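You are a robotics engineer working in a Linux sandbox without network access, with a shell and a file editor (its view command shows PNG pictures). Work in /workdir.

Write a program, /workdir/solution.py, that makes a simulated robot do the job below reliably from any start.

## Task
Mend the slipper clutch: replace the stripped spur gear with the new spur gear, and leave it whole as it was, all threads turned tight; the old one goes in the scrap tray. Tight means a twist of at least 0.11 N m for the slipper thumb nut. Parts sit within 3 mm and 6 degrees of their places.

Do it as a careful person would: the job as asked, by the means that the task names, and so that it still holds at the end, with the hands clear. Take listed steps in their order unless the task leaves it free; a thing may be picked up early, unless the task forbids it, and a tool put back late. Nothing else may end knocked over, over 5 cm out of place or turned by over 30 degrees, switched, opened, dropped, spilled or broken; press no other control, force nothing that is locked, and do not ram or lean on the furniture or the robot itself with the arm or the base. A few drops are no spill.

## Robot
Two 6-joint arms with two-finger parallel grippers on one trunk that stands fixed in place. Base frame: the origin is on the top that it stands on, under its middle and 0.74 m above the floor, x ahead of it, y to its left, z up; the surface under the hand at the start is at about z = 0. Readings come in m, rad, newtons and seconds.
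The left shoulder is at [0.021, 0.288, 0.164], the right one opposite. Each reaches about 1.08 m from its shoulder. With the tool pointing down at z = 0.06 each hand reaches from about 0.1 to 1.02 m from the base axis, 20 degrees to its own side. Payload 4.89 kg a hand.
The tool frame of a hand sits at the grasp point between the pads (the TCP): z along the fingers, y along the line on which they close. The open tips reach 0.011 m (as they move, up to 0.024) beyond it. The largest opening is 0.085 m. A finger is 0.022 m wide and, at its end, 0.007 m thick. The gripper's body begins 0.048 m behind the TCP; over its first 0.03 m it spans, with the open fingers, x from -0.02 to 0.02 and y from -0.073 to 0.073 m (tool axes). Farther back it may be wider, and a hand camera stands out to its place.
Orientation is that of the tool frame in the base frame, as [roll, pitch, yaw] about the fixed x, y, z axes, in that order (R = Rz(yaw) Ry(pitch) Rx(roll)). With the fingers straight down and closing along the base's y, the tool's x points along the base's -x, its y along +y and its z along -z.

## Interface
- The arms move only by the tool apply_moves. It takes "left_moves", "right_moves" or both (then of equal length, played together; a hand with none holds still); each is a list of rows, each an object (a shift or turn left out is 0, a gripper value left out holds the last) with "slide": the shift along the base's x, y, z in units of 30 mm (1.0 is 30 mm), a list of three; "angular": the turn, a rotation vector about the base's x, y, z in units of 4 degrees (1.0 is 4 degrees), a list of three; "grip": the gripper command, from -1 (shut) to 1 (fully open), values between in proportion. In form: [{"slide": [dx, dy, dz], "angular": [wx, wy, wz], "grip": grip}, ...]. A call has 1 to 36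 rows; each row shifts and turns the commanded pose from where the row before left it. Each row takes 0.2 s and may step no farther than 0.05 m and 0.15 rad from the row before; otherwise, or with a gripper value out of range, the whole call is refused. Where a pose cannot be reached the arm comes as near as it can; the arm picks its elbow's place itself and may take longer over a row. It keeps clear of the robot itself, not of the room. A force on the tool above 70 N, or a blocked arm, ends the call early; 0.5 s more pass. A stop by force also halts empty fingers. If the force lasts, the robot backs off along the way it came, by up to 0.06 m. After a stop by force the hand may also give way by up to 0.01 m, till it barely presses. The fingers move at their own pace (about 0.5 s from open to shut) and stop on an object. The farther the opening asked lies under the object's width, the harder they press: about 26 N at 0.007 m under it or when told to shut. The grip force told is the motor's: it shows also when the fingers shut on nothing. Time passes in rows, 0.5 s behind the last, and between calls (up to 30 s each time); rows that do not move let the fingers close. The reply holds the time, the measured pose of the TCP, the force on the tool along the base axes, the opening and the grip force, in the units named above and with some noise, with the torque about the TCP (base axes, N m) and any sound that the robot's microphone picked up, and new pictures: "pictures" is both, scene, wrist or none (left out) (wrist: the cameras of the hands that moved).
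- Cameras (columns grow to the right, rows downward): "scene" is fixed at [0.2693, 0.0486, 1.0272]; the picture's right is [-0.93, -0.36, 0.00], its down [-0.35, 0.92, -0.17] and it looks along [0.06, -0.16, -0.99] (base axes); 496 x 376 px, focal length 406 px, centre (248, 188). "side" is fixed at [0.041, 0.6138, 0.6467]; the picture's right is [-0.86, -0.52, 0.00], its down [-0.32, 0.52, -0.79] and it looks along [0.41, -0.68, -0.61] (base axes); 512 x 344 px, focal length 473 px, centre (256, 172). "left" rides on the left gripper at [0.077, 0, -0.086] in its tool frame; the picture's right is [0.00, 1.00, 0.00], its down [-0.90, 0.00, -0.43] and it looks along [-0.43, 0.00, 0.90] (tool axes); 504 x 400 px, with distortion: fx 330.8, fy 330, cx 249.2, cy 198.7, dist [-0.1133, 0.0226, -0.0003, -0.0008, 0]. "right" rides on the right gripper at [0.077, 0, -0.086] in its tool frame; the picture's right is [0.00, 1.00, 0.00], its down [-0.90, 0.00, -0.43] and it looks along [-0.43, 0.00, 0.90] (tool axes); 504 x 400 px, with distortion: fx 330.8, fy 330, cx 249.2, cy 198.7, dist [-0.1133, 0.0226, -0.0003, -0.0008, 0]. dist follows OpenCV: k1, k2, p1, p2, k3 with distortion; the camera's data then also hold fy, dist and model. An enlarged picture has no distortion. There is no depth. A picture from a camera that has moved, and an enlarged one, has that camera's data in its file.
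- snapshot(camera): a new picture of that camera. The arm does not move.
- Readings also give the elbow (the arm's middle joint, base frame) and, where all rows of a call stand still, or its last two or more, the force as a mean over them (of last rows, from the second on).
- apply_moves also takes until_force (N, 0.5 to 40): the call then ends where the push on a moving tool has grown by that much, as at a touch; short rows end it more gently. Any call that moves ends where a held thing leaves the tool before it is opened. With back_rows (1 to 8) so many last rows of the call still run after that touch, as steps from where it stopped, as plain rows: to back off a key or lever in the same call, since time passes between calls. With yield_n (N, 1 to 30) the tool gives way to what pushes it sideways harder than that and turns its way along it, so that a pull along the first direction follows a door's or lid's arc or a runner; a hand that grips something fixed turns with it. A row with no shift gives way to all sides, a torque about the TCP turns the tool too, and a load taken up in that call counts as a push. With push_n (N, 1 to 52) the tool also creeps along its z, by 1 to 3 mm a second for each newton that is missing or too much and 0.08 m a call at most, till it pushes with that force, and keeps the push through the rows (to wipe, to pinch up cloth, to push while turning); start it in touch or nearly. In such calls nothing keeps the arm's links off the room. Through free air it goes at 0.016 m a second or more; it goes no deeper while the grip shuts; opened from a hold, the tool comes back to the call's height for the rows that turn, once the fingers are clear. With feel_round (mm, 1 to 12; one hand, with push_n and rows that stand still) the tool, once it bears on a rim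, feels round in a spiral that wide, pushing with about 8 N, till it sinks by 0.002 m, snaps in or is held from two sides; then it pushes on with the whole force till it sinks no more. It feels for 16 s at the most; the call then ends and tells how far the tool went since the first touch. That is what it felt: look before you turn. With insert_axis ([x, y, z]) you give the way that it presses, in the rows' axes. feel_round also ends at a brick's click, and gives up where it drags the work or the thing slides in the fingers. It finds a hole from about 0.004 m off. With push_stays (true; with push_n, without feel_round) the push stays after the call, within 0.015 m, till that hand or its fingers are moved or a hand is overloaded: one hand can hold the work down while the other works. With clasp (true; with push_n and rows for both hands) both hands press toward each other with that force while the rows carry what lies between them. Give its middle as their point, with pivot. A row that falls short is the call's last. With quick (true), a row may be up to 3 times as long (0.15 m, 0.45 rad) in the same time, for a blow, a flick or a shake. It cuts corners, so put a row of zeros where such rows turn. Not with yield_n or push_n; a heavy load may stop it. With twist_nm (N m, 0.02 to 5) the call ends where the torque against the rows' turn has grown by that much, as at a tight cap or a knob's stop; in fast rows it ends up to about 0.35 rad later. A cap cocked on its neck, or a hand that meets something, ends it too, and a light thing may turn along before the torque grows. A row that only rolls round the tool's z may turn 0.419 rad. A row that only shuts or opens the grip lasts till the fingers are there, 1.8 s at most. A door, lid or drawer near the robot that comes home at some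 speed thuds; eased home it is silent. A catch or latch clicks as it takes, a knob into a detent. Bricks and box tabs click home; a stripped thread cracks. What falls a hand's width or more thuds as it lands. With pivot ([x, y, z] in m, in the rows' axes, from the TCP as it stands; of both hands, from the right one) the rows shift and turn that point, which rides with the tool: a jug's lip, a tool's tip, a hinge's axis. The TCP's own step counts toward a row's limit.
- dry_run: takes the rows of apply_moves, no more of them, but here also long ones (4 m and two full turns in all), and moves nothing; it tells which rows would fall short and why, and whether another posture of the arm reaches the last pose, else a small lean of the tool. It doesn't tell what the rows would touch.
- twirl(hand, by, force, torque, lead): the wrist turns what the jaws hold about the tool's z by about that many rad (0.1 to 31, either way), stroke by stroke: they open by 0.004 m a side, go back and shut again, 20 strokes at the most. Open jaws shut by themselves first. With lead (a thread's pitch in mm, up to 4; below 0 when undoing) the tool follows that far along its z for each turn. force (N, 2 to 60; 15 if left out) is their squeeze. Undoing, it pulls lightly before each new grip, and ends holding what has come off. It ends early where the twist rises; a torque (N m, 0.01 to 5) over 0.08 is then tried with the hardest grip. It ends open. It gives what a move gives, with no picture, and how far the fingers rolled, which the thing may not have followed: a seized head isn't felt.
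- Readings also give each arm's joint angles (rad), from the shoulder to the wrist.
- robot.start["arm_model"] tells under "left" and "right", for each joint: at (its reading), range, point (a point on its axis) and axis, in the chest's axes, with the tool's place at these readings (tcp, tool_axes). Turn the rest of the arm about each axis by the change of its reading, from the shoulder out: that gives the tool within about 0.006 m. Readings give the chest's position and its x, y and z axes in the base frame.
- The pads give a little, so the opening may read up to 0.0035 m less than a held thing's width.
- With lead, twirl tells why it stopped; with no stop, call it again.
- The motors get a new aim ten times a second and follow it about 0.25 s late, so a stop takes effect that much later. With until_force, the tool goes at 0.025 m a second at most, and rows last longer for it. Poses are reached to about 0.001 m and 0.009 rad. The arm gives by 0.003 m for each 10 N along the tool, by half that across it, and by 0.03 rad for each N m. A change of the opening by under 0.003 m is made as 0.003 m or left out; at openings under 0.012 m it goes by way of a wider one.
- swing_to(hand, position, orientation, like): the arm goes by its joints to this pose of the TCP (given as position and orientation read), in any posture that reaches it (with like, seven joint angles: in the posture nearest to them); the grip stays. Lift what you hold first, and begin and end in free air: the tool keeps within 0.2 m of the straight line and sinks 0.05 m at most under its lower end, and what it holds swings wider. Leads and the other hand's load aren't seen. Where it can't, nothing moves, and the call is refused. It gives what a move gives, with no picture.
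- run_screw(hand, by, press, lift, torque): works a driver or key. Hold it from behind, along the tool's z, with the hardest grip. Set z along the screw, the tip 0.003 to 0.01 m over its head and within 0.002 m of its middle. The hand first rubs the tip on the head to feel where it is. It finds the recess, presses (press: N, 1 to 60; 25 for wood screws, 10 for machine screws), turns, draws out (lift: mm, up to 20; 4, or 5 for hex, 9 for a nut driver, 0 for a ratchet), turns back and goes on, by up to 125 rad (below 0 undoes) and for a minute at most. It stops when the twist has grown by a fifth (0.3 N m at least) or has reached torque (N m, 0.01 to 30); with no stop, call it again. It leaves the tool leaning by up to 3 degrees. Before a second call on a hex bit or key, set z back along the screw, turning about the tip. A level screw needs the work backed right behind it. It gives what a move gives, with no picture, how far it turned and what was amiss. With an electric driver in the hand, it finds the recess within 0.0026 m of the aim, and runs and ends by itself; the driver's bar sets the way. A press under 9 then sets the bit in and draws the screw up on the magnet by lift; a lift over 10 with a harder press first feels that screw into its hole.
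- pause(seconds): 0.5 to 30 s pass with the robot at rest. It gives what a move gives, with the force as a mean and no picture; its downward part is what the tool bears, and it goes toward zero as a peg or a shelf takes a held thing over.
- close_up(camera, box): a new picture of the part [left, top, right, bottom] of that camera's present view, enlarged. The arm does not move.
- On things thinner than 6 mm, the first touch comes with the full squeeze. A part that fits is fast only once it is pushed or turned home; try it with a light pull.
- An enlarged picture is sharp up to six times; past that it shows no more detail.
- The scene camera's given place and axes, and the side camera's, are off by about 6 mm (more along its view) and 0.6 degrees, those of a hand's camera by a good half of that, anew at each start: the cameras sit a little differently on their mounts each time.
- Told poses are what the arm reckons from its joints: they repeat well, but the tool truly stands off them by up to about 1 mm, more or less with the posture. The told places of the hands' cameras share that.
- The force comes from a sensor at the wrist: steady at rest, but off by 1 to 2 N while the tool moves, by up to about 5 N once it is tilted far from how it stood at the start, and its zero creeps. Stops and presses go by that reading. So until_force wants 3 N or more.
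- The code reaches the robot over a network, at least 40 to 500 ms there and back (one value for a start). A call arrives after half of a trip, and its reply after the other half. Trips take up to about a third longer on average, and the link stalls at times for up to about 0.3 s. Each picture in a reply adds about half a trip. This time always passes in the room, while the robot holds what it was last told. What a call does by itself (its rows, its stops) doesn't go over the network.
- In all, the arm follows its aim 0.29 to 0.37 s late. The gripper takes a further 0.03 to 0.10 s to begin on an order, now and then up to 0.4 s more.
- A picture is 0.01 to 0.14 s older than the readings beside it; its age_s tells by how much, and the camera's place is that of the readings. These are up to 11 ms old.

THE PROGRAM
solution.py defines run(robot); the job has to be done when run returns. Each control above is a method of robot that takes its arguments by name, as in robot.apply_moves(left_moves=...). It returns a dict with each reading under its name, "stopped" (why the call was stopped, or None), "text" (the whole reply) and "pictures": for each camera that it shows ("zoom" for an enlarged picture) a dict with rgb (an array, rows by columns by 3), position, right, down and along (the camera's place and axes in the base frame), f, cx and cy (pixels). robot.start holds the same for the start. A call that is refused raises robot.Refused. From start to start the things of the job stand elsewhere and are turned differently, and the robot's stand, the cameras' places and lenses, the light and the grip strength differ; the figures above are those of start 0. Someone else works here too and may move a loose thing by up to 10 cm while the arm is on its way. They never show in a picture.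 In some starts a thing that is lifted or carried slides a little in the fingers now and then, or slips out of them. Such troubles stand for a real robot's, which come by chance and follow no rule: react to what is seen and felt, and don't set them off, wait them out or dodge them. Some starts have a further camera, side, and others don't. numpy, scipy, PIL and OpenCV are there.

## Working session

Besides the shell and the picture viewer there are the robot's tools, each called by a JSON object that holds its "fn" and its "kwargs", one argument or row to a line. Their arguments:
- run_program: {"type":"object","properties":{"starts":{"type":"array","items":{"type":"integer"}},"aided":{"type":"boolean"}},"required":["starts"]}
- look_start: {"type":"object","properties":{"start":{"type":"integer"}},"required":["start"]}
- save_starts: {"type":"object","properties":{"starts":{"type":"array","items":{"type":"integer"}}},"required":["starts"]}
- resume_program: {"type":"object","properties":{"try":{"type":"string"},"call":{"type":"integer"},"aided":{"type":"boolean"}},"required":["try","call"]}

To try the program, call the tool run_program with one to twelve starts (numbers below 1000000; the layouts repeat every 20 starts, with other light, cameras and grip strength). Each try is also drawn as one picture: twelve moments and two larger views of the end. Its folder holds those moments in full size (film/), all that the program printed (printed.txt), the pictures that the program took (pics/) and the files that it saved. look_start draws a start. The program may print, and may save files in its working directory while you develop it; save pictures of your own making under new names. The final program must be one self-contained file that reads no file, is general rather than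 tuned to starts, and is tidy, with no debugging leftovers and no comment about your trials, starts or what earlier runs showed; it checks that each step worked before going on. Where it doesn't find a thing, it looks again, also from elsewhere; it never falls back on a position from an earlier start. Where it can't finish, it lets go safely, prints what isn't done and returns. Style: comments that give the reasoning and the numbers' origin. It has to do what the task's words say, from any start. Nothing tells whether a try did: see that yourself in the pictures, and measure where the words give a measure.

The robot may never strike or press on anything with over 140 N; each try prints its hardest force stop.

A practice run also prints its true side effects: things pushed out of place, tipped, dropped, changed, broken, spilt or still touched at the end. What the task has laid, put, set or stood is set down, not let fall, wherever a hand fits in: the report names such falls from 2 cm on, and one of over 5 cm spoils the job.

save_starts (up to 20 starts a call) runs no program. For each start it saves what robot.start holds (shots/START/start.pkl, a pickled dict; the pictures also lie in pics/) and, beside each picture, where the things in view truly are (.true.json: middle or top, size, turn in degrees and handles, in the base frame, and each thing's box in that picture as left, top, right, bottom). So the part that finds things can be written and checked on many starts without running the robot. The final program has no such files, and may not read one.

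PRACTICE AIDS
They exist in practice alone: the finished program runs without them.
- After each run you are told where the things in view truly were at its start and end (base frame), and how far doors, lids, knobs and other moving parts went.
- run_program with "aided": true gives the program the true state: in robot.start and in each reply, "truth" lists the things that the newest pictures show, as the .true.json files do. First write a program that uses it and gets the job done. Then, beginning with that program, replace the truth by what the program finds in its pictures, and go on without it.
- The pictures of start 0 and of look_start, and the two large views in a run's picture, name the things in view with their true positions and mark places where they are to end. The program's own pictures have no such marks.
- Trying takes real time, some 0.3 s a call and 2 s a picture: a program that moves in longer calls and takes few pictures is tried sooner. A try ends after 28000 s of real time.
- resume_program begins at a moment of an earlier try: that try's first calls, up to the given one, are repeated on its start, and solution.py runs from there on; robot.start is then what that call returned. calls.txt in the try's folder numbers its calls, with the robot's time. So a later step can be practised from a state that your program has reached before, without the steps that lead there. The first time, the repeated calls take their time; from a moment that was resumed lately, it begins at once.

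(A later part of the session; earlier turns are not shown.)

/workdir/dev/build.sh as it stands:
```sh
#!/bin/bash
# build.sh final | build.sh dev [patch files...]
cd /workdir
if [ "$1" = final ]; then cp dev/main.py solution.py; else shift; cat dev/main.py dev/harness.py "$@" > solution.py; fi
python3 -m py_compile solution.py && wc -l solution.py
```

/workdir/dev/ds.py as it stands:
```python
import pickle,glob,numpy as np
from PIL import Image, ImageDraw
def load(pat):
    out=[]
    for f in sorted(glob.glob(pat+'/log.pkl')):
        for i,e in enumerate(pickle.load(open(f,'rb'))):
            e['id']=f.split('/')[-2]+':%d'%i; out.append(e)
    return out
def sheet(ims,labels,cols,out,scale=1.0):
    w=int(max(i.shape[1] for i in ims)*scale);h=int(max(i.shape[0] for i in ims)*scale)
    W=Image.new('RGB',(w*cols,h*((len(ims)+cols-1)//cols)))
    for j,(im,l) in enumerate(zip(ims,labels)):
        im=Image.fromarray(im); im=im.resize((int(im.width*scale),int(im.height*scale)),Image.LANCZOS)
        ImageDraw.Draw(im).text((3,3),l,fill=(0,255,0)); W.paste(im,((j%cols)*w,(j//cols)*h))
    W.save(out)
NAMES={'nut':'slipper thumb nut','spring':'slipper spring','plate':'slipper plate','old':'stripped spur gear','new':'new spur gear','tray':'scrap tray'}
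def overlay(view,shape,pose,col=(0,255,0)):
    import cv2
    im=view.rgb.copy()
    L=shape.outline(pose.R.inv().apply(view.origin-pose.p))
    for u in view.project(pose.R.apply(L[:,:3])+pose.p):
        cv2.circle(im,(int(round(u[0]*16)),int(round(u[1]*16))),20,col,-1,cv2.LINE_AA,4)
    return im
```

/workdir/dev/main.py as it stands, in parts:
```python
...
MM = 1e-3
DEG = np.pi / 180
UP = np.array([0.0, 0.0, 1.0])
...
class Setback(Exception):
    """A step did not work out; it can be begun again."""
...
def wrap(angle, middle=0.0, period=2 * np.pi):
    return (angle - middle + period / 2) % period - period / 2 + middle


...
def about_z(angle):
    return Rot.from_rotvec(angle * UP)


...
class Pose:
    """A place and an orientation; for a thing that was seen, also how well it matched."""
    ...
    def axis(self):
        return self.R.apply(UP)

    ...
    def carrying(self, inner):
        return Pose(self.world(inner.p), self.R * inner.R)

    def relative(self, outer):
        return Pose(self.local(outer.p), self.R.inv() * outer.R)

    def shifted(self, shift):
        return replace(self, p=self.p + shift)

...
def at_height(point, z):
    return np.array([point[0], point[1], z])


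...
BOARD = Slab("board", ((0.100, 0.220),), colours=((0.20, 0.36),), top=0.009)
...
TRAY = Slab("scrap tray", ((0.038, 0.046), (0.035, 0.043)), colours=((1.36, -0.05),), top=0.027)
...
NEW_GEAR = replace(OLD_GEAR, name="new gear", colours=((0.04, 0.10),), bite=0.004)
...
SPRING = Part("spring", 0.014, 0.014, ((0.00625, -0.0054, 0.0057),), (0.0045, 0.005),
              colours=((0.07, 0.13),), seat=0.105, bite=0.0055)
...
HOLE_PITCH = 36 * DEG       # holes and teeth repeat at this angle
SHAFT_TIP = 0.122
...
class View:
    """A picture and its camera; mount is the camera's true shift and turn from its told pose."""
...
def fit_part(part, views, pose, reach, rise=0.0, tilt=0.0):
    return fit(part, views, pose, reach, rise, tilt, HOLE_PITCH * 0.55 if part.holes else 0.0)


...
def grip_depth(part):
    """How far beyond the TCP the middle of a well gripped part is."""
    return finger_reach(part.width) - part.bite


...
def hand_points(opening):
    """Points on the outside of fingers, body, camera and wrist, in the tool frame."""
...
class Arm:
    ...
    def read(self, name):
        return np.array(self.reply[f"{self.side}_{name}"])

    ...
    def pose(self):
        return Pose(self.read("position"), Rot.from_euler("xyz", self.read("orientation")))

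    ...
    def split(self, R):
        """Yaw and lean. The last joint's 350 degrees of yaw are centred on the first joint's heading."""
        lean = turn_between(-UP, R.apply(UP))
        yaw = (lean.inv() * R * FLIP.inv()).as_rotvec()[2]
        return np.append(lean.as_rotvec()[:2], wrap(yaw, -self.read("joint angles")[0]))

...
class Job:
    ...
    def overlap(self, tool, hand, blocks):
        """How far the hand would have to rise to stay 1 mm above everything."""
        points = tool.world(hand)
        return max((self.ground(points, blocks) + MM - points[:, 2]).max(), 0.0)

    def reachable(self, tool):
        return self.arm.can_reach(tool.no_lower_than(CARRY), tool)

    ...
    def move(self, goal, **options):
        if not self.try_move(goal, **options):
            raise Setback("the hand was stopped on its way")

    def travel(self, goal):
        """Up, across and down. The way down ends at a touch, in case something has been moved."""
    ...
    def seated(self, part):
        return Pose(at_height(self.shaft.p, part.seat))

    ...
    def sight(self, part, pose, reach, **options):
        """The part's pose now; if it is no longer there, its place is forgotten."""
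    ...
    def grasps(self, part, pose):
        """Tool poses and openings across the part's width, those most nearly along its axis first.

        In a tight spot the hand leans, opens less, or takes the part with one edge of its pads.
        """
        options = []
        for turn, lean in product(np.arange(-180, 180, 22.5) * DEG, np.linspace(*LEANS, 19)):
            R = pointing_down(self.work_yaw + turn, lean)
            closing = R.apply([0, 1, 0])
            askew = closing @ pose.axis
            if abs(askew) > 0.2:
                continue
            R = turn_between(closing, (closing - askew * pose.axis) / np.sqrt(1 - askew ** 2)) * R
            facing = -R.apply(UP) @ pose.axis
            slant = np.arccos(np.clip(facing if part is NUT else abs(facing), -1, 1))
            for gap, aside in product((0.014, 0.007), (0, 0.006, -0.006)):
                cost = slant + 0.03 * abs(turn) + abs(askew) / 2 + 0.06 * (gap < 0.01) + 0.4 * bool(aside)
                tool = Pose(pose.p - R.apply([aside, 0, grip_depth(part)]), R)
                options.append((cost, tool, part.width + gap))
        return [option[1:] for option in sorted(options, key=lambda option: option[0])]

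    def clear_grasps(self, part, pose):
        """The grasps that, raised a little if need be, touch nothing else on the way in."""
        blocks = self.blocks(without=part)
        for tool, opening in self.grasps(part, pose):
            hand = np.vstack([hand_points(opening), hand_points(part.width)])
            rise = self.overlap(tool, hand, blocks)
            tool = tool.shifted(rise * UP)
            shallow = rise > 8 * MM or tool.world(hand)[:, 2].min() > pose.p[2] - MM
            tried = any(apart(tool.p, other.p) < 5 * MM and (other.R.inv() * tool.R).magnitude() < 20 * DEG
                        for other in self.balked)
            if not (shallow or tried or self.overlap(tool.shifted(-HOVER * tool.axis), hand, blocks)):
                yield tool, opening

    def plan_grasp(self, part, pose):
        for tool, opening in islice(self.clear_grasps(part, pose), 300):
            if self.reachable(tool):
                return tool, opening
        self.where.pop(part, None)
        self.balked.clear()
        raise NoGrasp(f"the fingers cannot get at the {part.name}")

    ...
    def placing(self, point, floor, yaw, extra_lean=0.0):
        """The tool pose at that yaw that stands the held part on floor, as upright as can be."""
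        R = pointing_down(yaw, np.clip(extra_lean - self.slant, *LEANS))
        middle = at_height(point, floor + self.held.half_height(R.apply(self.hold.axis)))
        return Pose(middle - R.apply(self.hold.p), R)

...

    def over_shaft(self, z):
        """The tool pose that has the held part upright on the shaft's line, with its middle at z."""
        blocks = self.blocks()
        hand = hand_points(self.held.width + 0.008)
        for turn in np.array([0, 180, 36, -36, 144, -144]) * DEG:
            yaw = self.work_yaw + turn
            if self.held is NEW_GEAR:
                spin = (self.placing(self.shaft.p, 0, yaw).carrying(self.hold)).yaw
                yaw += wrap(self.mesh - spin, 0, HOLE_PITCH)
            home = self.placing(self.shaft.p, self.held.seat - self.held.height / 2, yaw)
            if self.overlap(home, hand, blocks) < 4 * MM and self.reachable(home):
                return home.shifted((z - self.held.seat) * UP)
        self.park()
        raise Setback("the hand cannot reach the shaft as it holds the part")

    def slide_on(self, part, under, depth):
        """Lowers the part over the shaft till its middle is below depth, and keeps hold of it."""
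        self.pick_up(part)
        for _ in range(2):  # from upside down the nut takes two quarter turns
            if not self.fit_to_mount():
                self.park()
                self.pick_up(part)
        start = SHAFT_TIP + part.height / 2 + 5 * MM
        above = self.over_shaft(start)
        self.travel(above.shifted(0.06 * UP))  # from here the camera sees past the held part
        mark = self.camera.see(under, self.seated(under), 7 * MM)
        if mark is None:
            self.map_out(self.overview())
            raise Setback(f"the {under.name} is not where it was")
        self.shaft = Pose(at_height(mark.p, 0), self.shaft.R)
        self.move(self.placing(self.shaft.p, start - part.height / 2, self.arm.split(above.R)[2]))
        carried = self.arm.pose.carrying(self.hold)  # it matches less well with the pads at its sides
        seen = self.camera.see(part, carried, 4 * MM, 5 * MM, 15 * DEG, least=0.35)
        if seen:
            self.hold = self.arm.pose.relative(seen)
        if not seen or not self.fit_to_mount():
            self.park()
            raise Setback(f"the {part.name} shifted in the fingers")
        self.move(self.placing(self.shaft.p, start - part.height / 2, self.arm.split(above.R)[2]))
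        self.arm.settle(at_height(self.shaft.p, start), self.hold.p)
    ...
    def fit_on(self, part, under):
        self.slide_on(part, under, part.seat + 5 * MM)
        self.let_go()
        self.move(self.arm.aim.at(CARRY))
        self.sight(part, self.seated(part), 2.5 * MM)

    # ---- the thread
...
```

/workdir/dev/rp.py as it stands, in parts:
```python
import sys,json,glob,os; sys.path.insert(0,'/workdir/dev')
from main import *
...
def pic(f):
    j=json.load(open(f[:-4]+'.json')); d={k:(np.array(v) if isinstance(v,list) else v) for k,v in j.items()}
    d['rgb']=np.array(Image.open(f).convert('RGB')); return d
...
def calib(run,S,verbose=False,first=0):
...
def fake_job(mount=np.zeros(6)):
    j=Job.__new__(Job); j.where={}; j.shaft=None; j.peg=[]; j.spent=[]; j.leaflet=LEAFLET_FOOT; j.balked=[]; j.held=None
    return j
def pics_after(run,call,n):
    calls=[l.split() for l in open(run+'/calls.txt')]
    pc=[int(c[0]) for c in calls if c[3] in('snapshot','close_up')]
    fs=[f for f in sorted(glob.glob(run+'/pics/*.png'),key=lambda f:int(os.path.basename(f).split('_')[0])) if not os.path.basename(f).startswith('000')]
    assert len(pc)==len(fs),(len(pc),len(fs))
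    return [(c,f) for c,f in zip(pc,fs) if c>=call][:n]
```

View /tmp/seq.png

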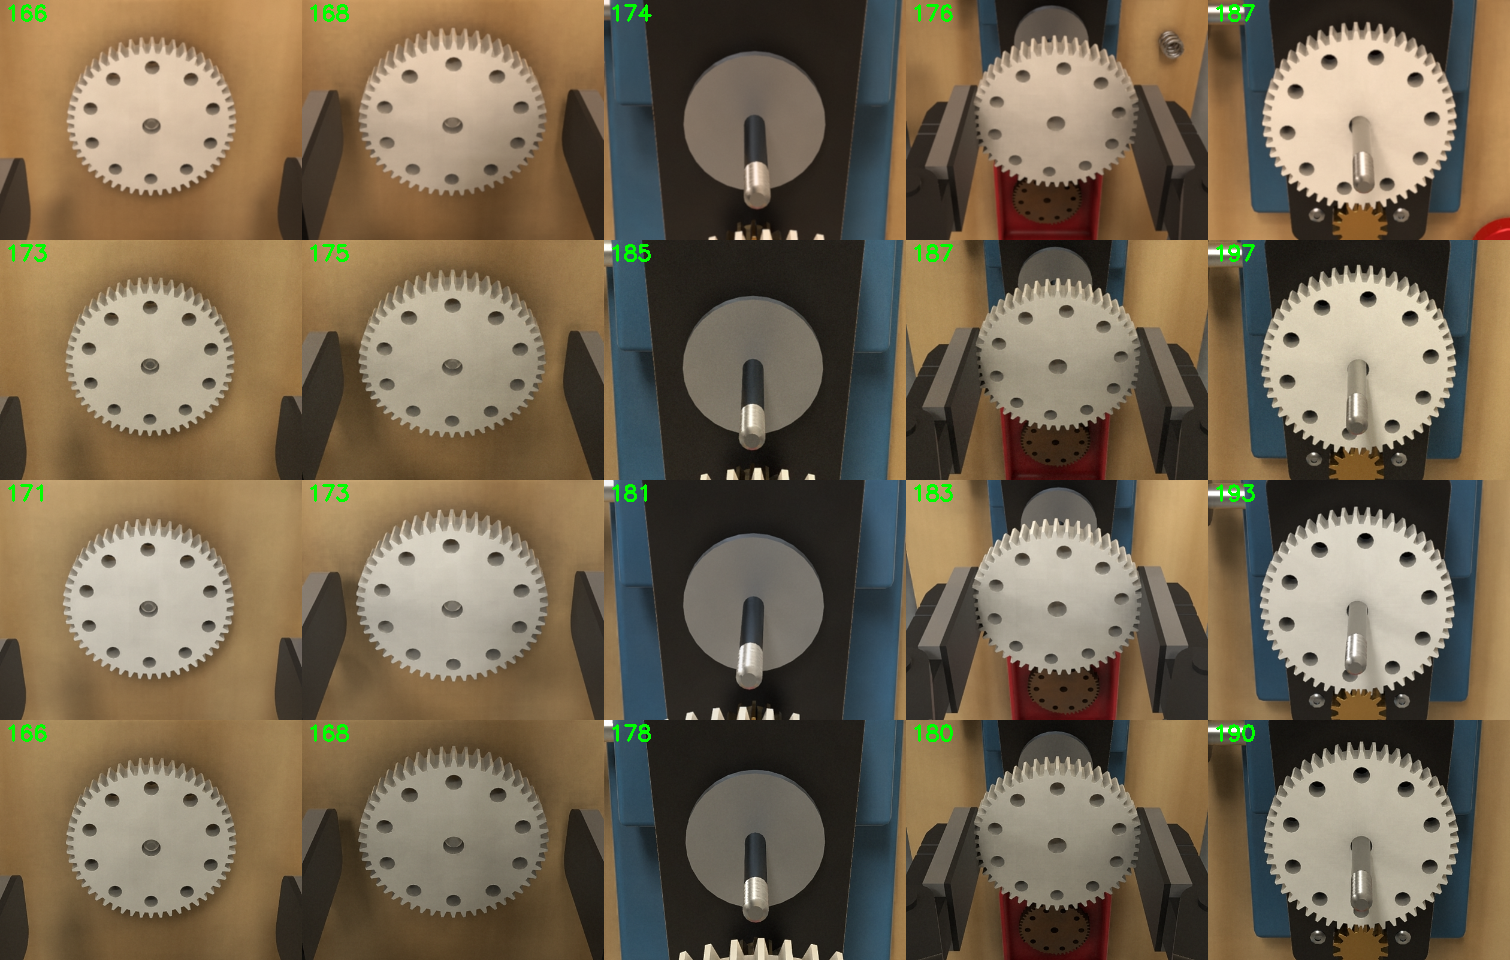

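```bash
cd /workdir && cat > /tmp/seq3.py <<'E'
import sys; sys.path.insert(0,'/workdir/dev')
from rp import *
def strip(run,a,b):
    ims=[]
    for c,f in pics_after(run,a,999):
        if c>b: break
        im=cv2.resize(pic(f)['rgb'],(214,170)); cv2.putText(im,str(c),(5,20),0,0.7,(0,255,0),2); ims.append(im)
    while len(ims)%7: ims.append(ims[0]*0)
    return np.vstack([np.hstack(ims[i:i+7]) for i in range(0,len(ims),7)])
Image.fromarray(np.vstack([strip('runs/033_start13227',222,320),np.zeros((20,214*7,3),np.uint8),strip('runs/033_start730230',215,295)])).save('/tmp/seq.png')
E
python3 /tmp/seq3.py
```

```text
(no output)
```

View /tmp/seq.png

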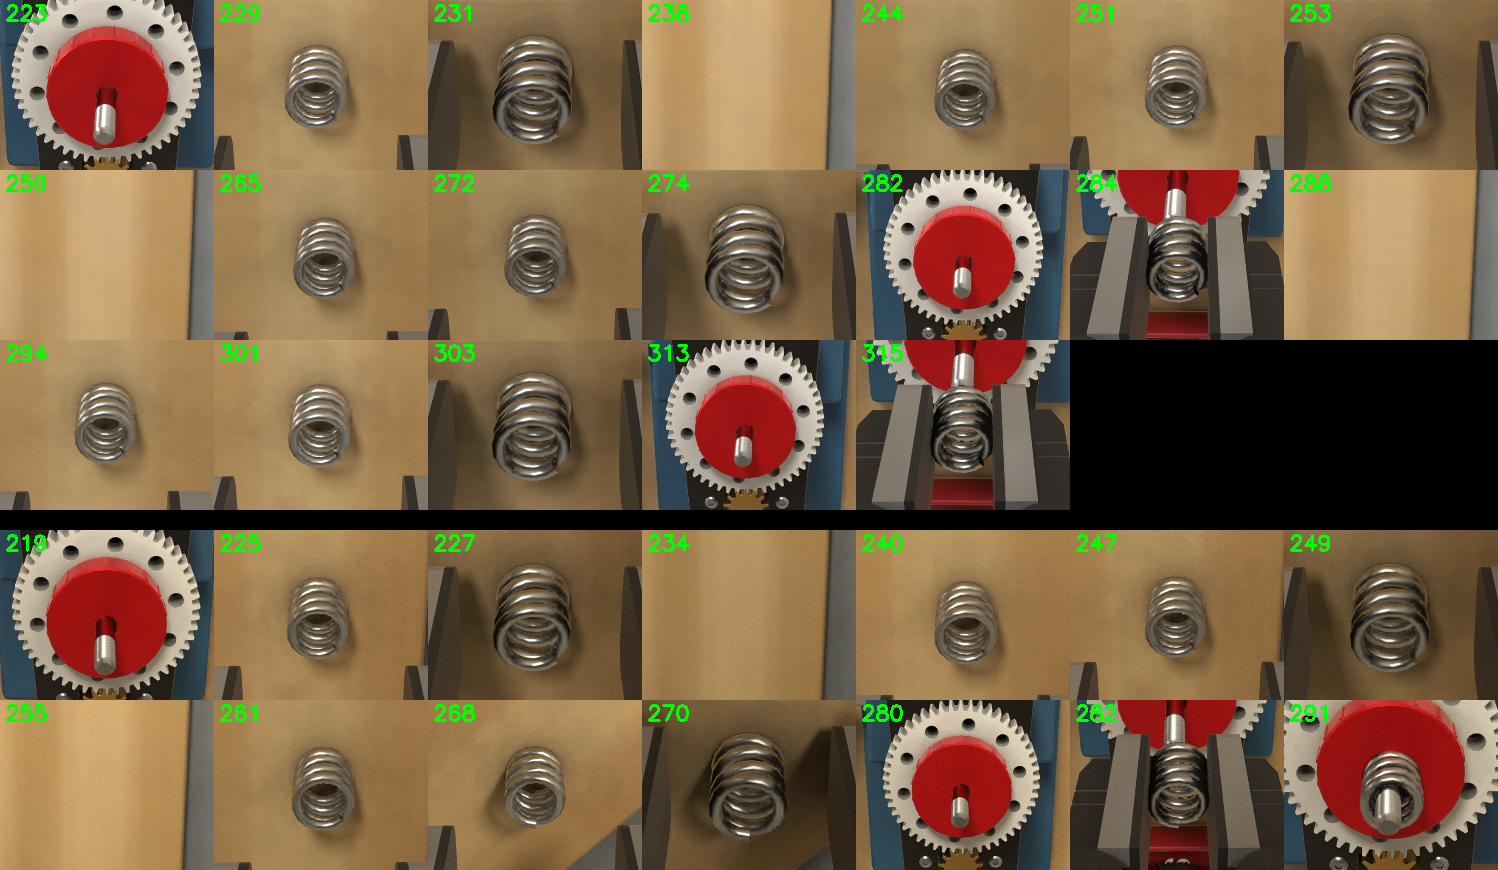

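```bash
cd /workdir && cat > /tmp/g.py <<'E'
import sys; sys.path.insert(0,'/workdir/dev')
from rp import *
for run,S,cs in (('runs/033_start13227',(0.262,-0.018),(231,253,274,303)),('runs/033_start730230',(0.312,-0.018),(227,249,270))):
    m,_=calib(run,S)
    j=fake_job()
    j.shaft=Pose(np.array([S[0],S[1],0]),about_z(0))
    j.where[BOARD]=Pose(np.array([S[0],S[1],0.009]))
    j.where[TRAY]=Pose(np.array([S[0],S[1]-0.16,0.027]))
    for c in cs:
        f=pics_after(run,c,1)[0][1]; P=pic(f); v=View(P,m)
        way=v.axes[:,2]; way=v.axes@np.array([(P['rgb'].shape[1]/2-P['cx'])/P['f'],(P['rgb'].shape[0]/2-P['cy'])/P['f'],1])
        p=v.origin+way*(0.016-v.origin[2])/way[2]
        s=fit_part(SPRING,[v],Pose(p),4*MM)
        print(run[-6:],c,'spring rel shaft',(s.p-j.shaft.p)/MM,round(s.score,2),'cam z',round(P['position'][2]*1000,1),'work yaw',j.work_yaw/DEG)
        for tool,op in islice(j.clear_grasps(SPRING,s),12):
            h=tool.relative(s)
            print('      yaw',round(wrap(tool.yaw+np.pi)/DEG),'lean',round(np.arccos(-tool.axis[2])/DEG),'op',round(op/MM),'sag',round((h.p[2]-grip_depth(SPRING))/MM,1),end=';')
        print()
E
python3 /tmp/g.py
```

```text
t13227 231 spring rel shaft [74.02 98.28 16.  ] 0.82 cam z 125.0 work yaw -90.0
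      yaw -90 lean 0 op 28 sag 0.7;      yaw -45 lean 0 op 28 sag 0.0;      yaw -23 lean 0 op 28 sag 0.0;      yaw 0 lean 0 op 28 sag 0.0;      yaw 22 lean 0 op 28 sag 0.0;      yaw -90 lean 0 op 21 sag 0.7;      yaw 45 lean 0 op 28 sag 0.0;      yaw -45 lean 0 op 21 sag 0.0;      yaw -90 lean 5 op 28 sag 2.7;      yaw -90 lean 5 op 28 sag 2.7;      yaw 90 lean 0 op 28 sag 0.7;      yaw -23 lean 0 op 21 sag 0.0;
t13227 253 spring rel shaft [74.53 97.93 16.  ] 0.83 cam z 125.3 work yaw -90.0
      yaw -90 lean 0 op 28 sag 1.8;      yaw -45 lean 0 op 28 sag 0.0;      yaw -23 lean 0 op 28 sag 0.0;      yaw 0 lean 0 op 28 sag 0.0;      yaw 22 lean 0 op 28 sag 0.0;      yaw -90 lean 0 op 21 sag 1.8;      yaw 45 lean 0 op 28 sag 0.0;      yaw -45 lean 0 op 21 sag 0.0;      yaw -90 lean 5 op 28 sag 3.7;      yaw -90 lean 5 op 28 sag 3.7;      yaw 90 lean 0 op 28 sag 1.8;      yaw -23 lean 0 op 21 sag 0.0;
t13227 274 spring rel shaft [74.55 97.6  16.  ] 0.84 cam z 124.9 work yaw -90.0
      yaw -90 lean 0 op 28 sag 1.8;      yaw -45 lean 0 op 28 sag 0.0;      yaw -23 lean 0 op 28 sag 0.0;      yaw 0 lean 0 op 28 sag 0.0;      yaw 22 lean 0 op 28 sag 0.0;      yaw -90 lean 0 op 21 sag 1.8;      yaw 45 lean 0 op 28 sag 0.0;      yaw -45 lean 0 op 21 sag 0.0;      yaw -90 lean 5 op 28 sag 3.8;      yaw -90 lean 5 op 28 sag 3.8;      yaw 90 lean 0 op 28 sag 1.8;      yaw -23 lean 0 op 21 sag 0.0;
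t13227 303 spring rel shaft [73.76 98.7  16.  ] 0.82 cam z 124.0 work yaw -90.0
      yaw -90 lean 0 op 28 sag 0.2;      yaw -113 lean 0 op 28 sag 4.1;      yaw -67 lean 0 op 28 sag 4.1;      yaw -45 lean 0 op 28 sag 0.0;      yaw -23 lean 0 op 28 sag 0.0;      yaw 0 lean 0 op 28 sag 0.0;      yaw 22 lean 0 op 28 sag 0.0;      yaw -90 lean 0 op 21 sag 0.2;      yaw 45 lean 0 op 28 sag 0.0;      yaw -113 lean 0 op 21 sag 4.1;      yaw -67 lean 0 op 21 sag 4.1;/tmp/g.py:17: RuntimeWarning: invalid value encountered in arccos
  print('      yaw',round(wrap(tool.yaw+np.pi)/DEG),'lean',round(np.arccos(-tool.axis[2])/DEG),'op',round(op/MM),'sag',round((h.p[2]-grip_depth(SPRING))/MM,1),end=';')
Traceback (most recent call last):
  File "/tmp/g.py", line 17, in <module>
    print('      yaw',round(wrap(tool.yaw+np.pi)/DEG),'lean',round(np.arccos(-tool.axis[2])/DEG),'op',round(op/MM),'sag',round((h.p[2]-grip_depth(SPRING))/MM,1),end=';')
                                                             ~~~~~^^^^^^^^^^^^^^^^^^^^^^^^^^^^^^
ValueError: cannot convert float NaN to integer
```

```bash
cd /workdir && cp dev/main.py dev/main_v033.py && python3 - <<'E'
s=open('dev/main.py').read()
def rep(a,b):
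    global s
    assert s.count(a)==1,(s.count(a),a)
    s=s.replace(a,b)
rep('''        """Tool poses and openings across the part's width, those most nearly along its axis first.

        In a tight spot the hand leans, opens less, or takes the part with one edge of its pads.
        """''','''        """Tool poses across the part's width, each with its opening and how far it may be raised.

        Deep grasps along the part's axis come first. In a tight spot the hand leans, opens
        less, stays higher, or takes the part with one edge of its pads.
        """''')
rep('''            for gap, aside in product((0.014, 0.007), (0, 0.006, -0.006)):
                cost = slant + 0.03 * abs(turn) + abs(askew) / 2 + 0.06 * (gap < 0.01) + 0.4 * bool(aside)
                tool = Pose(pose.p - R.apply([aside, 0, grip_depth(part)]), R)
                options.append((cost, tool, part.width + gap))
''','''            for gap, slack, aside in product((0.014, 0.007), (0.002, 0.008), (0, 0.006, -0.006)):
                cost = slant + 0.03 * abs(turn) + abs(askew) / 2
                cost += 0.06 * (gap < 0.01) + 0.15 * (slack > 0.002) + 0.4 * bool(aside)
                tool = Pose(pose.p - R.apply([aside, 0, grip_depth(part)]), R)
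                options.append((cost, tool, part.width + gap, slack))
''')
rep('''        for tool, opening in self.grasps(part, pose):
''','''        for tool, opening, slack in self.grasps(part, pose):
''')
rep("shallow = rise > 8 * MM or","shallow = rise > slack or")
rep("islice(self.clear_grasps(part, pose), 300)","islice(self.clear_grasps(part, pose), 500)")
rep('''    def over_shaft(self, z):
''','''    def out_of_mesh(self, gear):
        """The least turn that gives a gear's teeth and holes the places that the stripped one's had."""
        return wrap(self.mesh - gear.yaw, 0, HOLE_PITCH)

    def mounting(self, z, yaw):
        """The tool pose near that yaw that has the held part on the shaft's line, its middle at z."""
        if self.held is NEW_GEAR:
            yaw += self.out_of_mesh(self.placing(self.shaft.p, 0, yaw).carrying(self.hold))
        return self.placing(self.shaft.p, z - self.held.height / 2, yaw)

    def mounting_yaw(self):
''')
rep('''        """The tool pose that has the held part upright on the shaft's line, with its middle at z."""
        blocks = self.blocks()
        hand = hand_points(self.held.width + 0.008)
        for turn in np.array([0, 180, 36, -36, 144, -144]) * DEG:
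            yaw = self.work_yaw + turn
            if self.held is NEW_GEAR:
                spin = (self.placing(self.shaft.p, 0, yaw).carrying(self.hold)).yaw
                yaw += wrap(self.mesh - spin, 0, HOLE_PITCH)
            home = self.placing(self.shaft.p, self.held.seat - self.held.height / 2, yaw)
            if self.overlap(home, hand, blocks) < 4 * MM and self.reachable(home):
                return home.shifted((z - self.held.seat) * UP)
''','''        """A yaw at which the hand can take the held part down to its seat."""
        blocks = self.blocks()
        hand = hand_points(self.held.width + 0.008)
        for yaw in self.work_yaw + np.array([0, 180, 36, -36, 144, -144]) * DEG:
            home = self.mounting(self.held.seat, yaw)
            if self.overlap(home, hand, blocks) < 4 * MM and self.reachable(home):
                return yaw
''')
rep('''        start = SHAFT_TIP + part.height / 2 + 5 * MM
        above = self.over_shaft(start)
        self.travel(above.shifted(0.06 * UP))  # from here the camera sees past the held part
''','''        start, yaw = SHAFT_TIP + part.height / 2 + 5 * MM, self.mounting_yaw()
        self.travel(self.mounting(start + 0.06, yaw))  # from here the camera sees past the held part
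''')
a="        self.move(self.placing(self.shaft.p, start - part.height / 2, self.arm.split(above.R)[2]))\n"
assert s.count(a)==2
s=s.replace(a,"        self.move(self.mounting(start, yaw))\n")
rep('''        self.sight(part, self.seated(part), 2.5 * MM)
''','''        seen = self.sight(part, self.seated(part), 2.5 * MM)
        if part is NEW_GEAR and abs(self.out_of_mesh(seen)) > 3 * DEG:  # half of what the task allows
            raise Setback("the new gear turned in the fingers on its way down")
''')
open('dev/main.py','w').write(s)
E
grep -n "over_shaft\|above" dev/main.py; diff dev/main_v033.py dev/main.py; cat dev/harness.py | head -80; cat dev/p_off.py; cat dev/p_drop.py; grep -n "over_shaft\|clear_grasps\|grasps" dev/p_*.py dev/harness.py
```

```text
58:    robot's side; the lean is about the closing line, and above 0 it lifts the camera."""
105:    """The distance between two points as seen from above."""
169:        """How far it extends above and below its middle with its axis so."""
199:# The finger tips end 1 to 2 mm above a part's underside, so that they stay off what it lies on.
390:    """A picture redrawn as a map, from straight above, of the level through middle."""
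750:        """How far the hand would have to rise to stay 1 mm above everything."""
795:        above = self.arm.aim.no_lower_than(CARRY)
796:        if self.held and not self.try_move(above, until_force=GUARD):
798:        self.move(above)
839:        """From here the whole board is in the picture above the fingers, and those clear the leaflet."""
970:        """Patches of the part's colour, above all where the picture has changed for no known reason."""
1051c1051
<         """Tool poses and openings across the part's width, those most nearly along its axis first.
---
>         """Tool poses across the part's width, each with its opening and how far it may be raised.
1053c1053,1054
<         In a tight spot the hand leans, opens less, or takes the part with one edge of its pads.
---
>         Deep grasps along the part's axis come first. In a tight spot the hand leans, opens
>         less, stays higher, or takes the part with one edge of its pads.
1065,1066c1066,1068
<             for gap, aside in product((0.014, 0.007), (0, 0.006, -0.006)):
<                 cost = slant + 0.03 * abs(turn) + abs(askew) / 2 + 0.06 * (gap < 0.01) + 0.4 * bool(aside)
---
>             for gap, slack, aside in product((0.014, 0.007), (0.002, 0.008), (0, 0.006, -0.006)):
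>                 cost = slant + 0.03 * abs(turn) + abs(askew) / 2
>                 cost += 0.06 * (gap < 0.01) + 0.15 * (slack > 0.002) + 0.4 * bool(aside)
1068c1070
<                 options.append((cost, tool, part.width + gap))
---
>                 options.append((cost, tool, part.width + gap, slack))
1074c1076
<         for tool, opening in self.grasps(part, pose):
---
>         for tool, opening, slack in self.grasps(part, pose):
1078c1080
<             shallow = rise > 8 * MM or tool.world(hand)[:, 2].min() > pose.p[2] - MM
---
>             shallow = rise > slack or tool.world(hand)[:, 2].min() > pose.p[2] - MM
1085c1087
<         for tool, opening in islice(self.clear_grasps(part, pose), 300):
---
>         for tool, opening in islice(self.clear_grasps(part, pose), 500):
1275,1276c1277,1288
<     def over_shaft(self, z):
<         """The tool pose that has the held part upright on the shaft's line, with its middle at z."""
---
>     def out_of_mesh(self, gear):
>         """The least turn that gives a gear's teeth and holes the places that the stripped one's had."""
>         return wrap(self.mesh - gear.yaw, 0, HOLE_PITCH)
> 
>     def mounting(self, z, yaw):
>         """The tool pose near that yaw that has the held part on the shaft's line, its middle at z."""
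>         if self.held is NEW_GEAR:
>             yaw += self.out_of_mesh(self.placing(self.shaft.p, 0, yaw).carrying(self.hold))
>         return self.placing(self.shaft.p, z - self.held.height / 2, yaw)
> 
>     def mounting_yaw(self):
>         """A yaw at which the hand can take the held part down to its seat."""
1279,1284c1291,1292
<         for turn in np.array([0, 180, 36, -36, 144, -144]) * DEG:
<             yaw = self.work_yaw + turn
<             if self.held is NEW_GEAR:
<                 spin = (self.placing(self.shaft.p, 0, yaw).carrying(self.hold)).yaw
<                 yaw += wrap(self.mesh - spin, 0, HOLE_PITCH)
<             home = self.placing(self.shaft.p, self.held.seat - self.held.height / 2, yaw)
---
>         for yaw in self.work_yaw + np.array([0, 180, 36, -36, 144, -144]) * DEG:
>             home = self.mounting(self.held.seat, yaw)
1286c1294
<                 return home.shifted((z - self.held.seat) * UP)
---
>                 return yaw
1297,1299c1305,1306
<         start = SHAFT_TIP + part.height / 2 + 5 * MM
<         above = self.over_shaft(start)
<         self.travel(above.shifted(0.06 * UP))  # from here the camera sees past the held part
---
>         start, yaw = SHAFT_TIP + part.height / 2 + 5 * MM, self.mounting_yaw()
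>         self.travel(self.mounting(start + 0.06, yaw))  # from here the camera sees past the held part
1305c1312
<         self.move(self.placing(self.shaft.p, start - part.height / 2, self.arm.split(above.R)[2]))
---
>         self.move(self.mounting(start, yaw))
1313c1320
<         self.move(self.placing(self.shaft.p, start - part.height / 2, self.arm.split(above.R)[2]))
---
>         self.move(self.mounting(start, yaw))
1329c1336,1338
<         self.sight(part, self.seated(part), 2.5 * MM)
---
>         seen = self.sight(part, self.seated(part), 2.5 * MM)
>         if part is NEW_GEAR and abs(self.out_of_mesh(seen)) > 3 * DEG:  # half of what the task allows
>             raise Setback("the new gear turned in the fingers on its way down")


# ======================= development harness (not part of the final program)
import sys, time, pickle, traceback, functools
np.set_printoptions(precision=1, suppress=True, linewidth=200)
TN = {NUT: 'slipper thumb nut', SPRING: 'slipper spring', PLATE: 'slipper plate', OLD_GEAR: 'stripped spur gear', NEW_GEAR: 'new spur gear', TRAY: 'scrap tray'}
OPT = dict(drop=0)
#OPTIONS
class Tap:
    def __init__(s, r):
        s.r = r; s.start = r.start; s.Refused = r.Refused; s.T = {}; s.t = 0; s.n = 0; s.pics = []; s.up(r.start)
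    def up(s, o):
        s.t = o.get('t', s.t)
        for t in o.get('truth', []):
            if 'centre' in t: s.T[t['name']] = t
    def __getattr__(s, k):
        def f(**kw):
            o = getattr(s.r, k)(**kw); s.n += 1; s.up(o)
            if k == 'twirl' or 'feel_round' in kw or (o.get('stopped') and not ('as much as was asked' in o['stopped'] and kw.get('until_force') == TOUCH)) or 'heard' in o['text']:
                print('   %s #%d t=%.0f' % (k, s.n, s.t), o.get('fingers rolled', ''), o.get('left_position'), o.get('left_contact_force'), o.get('left_ft_torque'), str(o.get('stopped'))[:70], [l for l in o['text'].split('\n') if 'heard' in l] or '')
            return o
        return f
def fmt(x, J):
    if isinstance(x, Pose):
        S = J.shaft.p if J.shaft is not None else 0
        return '%s tilt %.0f yaw %.0f sc %.2f' % ((x.p - S) / MM, np.arccos(np.clip(x.axis[2], -1, 1)) / DEG, x.yaw / DEG, x.score)
    if isinstance(x, (Part, Slab)): return x.name
    if isinstance(x, tuple): return ' '.join(fmt(y, J) for y in x)
    if isinstance(x, float): return '%.4f' % x
    if isinstance(x, np.ndarray): return str(x / MM)
    return str(x) if isinstance(x, (bool, np.bool_, str, type(None))) else ''
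def trace(cls, name, J):
    f = getattr(cls, name)
    def g(self, *a, **k):
        r = f(self, *a, **k); j = J[0]; tr = ''
        if a and isinstance(a[0], Part) and isinstance(r, Pose) and TN.get(a[0]) in j.robot.T:
            t = j.robot.T[TN[a[0]]]; tr = ' | err %s tilt %s' % ((r.p - t['centre']) / MM, t['tilt'])
        print('  %s #%d t=%.0f %s -> %s%s' % (name, j.robot.n, j.robot.t, ' '.join(fmt(x, j) for x in a[:1]), fmt(r, j), tr)); sys.stdout.flush()
        return r
    setattr(cls, name, g)
def run(robot):
    real = sys.stdout; sys.stdout = open('out.txt', 'w'); t0 = time.process_time()
    tap = Tap(robot); job = Job(tap); J = [job]
    trace(Camera, 'see', J)
    for n in ('plan_grasp', 'identify', 'measure', 'find_tray', 'centre_on_nut', 'set_down', 'scrapped'): trace(Job, n, J)
    go = Arm.go
    def go1(self, goal, step=0.03, **o):
        r = go(self, goal, step, **o)
        if not self.stopped and (not r or np.linalg.norm(goal.relative(self.pose).p) > 1.8 * MM):
            off = goal.relative(self.pose); print('   SHORT #%d' % tap.n, goal.p / MM, self.split(goal.R) / DEG, 'off', off.p / MM, off.R.as_rotvec() / DEG, self.read('joint angles'))
        return r
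    Arm.go = go1
    cf = colour_fits
    def cf1(part, view, pose):
        if pose.score > 0.55 and pose.axis[2] > 0.95:
            rgb = view.sample(view.picture['rgb'], pose.world(part.skin(pose.local(view.origin))))[0]
            print('    colour %s %.2f %s %s' % (part.name.replace(' ', '_'), coloured_like(part, rgb).mean(), np.median(rgb, 0).tolist(), np.round(np.median(tints(rgb), 0).astype(float), 2).tolist()))
        return cf(part, view, pose)
    globals()['colour_fits'] = cf1
    if 'patch' in globals(): patch(job)
    try: job.run()
    except Exception: traceback.print_exc(file=sys.stdout)
    print('END t=%.0f calls=%d cpu=%.0f' % (tap.t, tap.n, time.process_time() - t0)); sys.stdout.flush(); sys.stdout = real
    print(''.join(l for l in open('out.txt') if not l.startswith(' '))[-1200:])

def patch(job):
    """Takes the nut off-centre and askew when it is fetched from the board."""
    import zlib
    rng = np.random.default_rng(zlib.crc32(job.robot.start['pictures']['scene']['rgb'].tobytes()))
    close_on = Job.close_on
    def close2(self, part):
        if part is NUT and not self.on_shaft(self.where[part]):
            dx, a = rng.choice([-1, 1]) * rng.uniform(1.5, 3) * MM, rng.uniform(-6, 6) * DEG
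            t = self.arm.aim; c = self.where[part].p; R = Rot.from_rotvec(t.R.apply([0, a, 0]))
            self.move(Pose(c + R.apply(t.p - c) + t.R.apply([dx, 0, 0]) + MM * UP, R * t.R))
            print('OFF %.1f mm %.1f deg' % (dx / MM, a / DEG))
        return close_on(self, part)
    Job.close_on = close2

def patch(job):
    """Lets one or two parts fall during carrying moves; which ones depends on the start picture."""
    import zlib
    rng = np.random.default_rng(zlib.crc32(job.robot.start['pictures']['scene']['rgb'].tobytes()))
    # (part, number of the carrying move)
    parts = [NUT, SPRING, PLATE, OLD_GEAR, NEW_GEAR]
    plan = {}
    for i in rng.choice(5, NDROP, replace=False):
        plan[parts[i]] = int(rng.integers(1, 4 if parts[i] in (OLD_GEAR, NEW_GEAR) else 9))
    print('PLAN', {p.name: n for p, n in plan.items()})
    go = Arm.go
    def go2(self, goal, step=0.03, **o):
        p = job.held
        if self is job.arm and p in plan and np.linalg.norm(goal.p - self.aim.p) > 0.02:
            plan[p] -= 1
            if plan[p] < 0:
                del plan[p]
                f = rng.uniform(0.15, 0.9)
                a, b = self.split(self.aim.R), self.split(goal.R); m = a + f * (b - a)
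                mid = Pose(self.aim.p + f * (goal.p - self.aim.p), Rot.from_rotvec(m * [1, 1, 0]) * about_z(m[2]) * FLIP)
                go(self, mid, step, **o)
                print('DROP', p.name, 'at', np.round((self.pose.p - job.shaft.p) / MM), 'call', job.robot.n)
                self.grip(p.width + 0.004); self.grip(0)
                return False
        return go(self, goal, step, **o)
    Arm.go = go2
NDROP = 2
```

```bash
cd /workdir && cat > dev/p_spin.py <<'E'

def patch(job):
    """Puts the new gear on 9 degrees askew the first time, to exercise the second attempt."""
    mounting, let_go, state = Job.mounting, Job.let_go, {'n': 0}
    def mounting2(self, z, yaw):
        t = mounting(self, z, yaw)
        if self.held is NEW_GEAR and state['n'] == 0:
            c = at_height(self.shaft.p, z); R = about_z(9 * DEG)
            t = Pose(c + R.apply(t.p - c), R * t.R)
        return t
    def let_go2(self, *a, **k):
        if self.held is NEW_GEAR: state['n'] += 1
        return let_go(self, *a, **k)
    Job.mounting, Job.let_go = mounting2, let_go2
E
dev/build.sh dev dev/p_spin.py
```

```text
1478 solution.py
```

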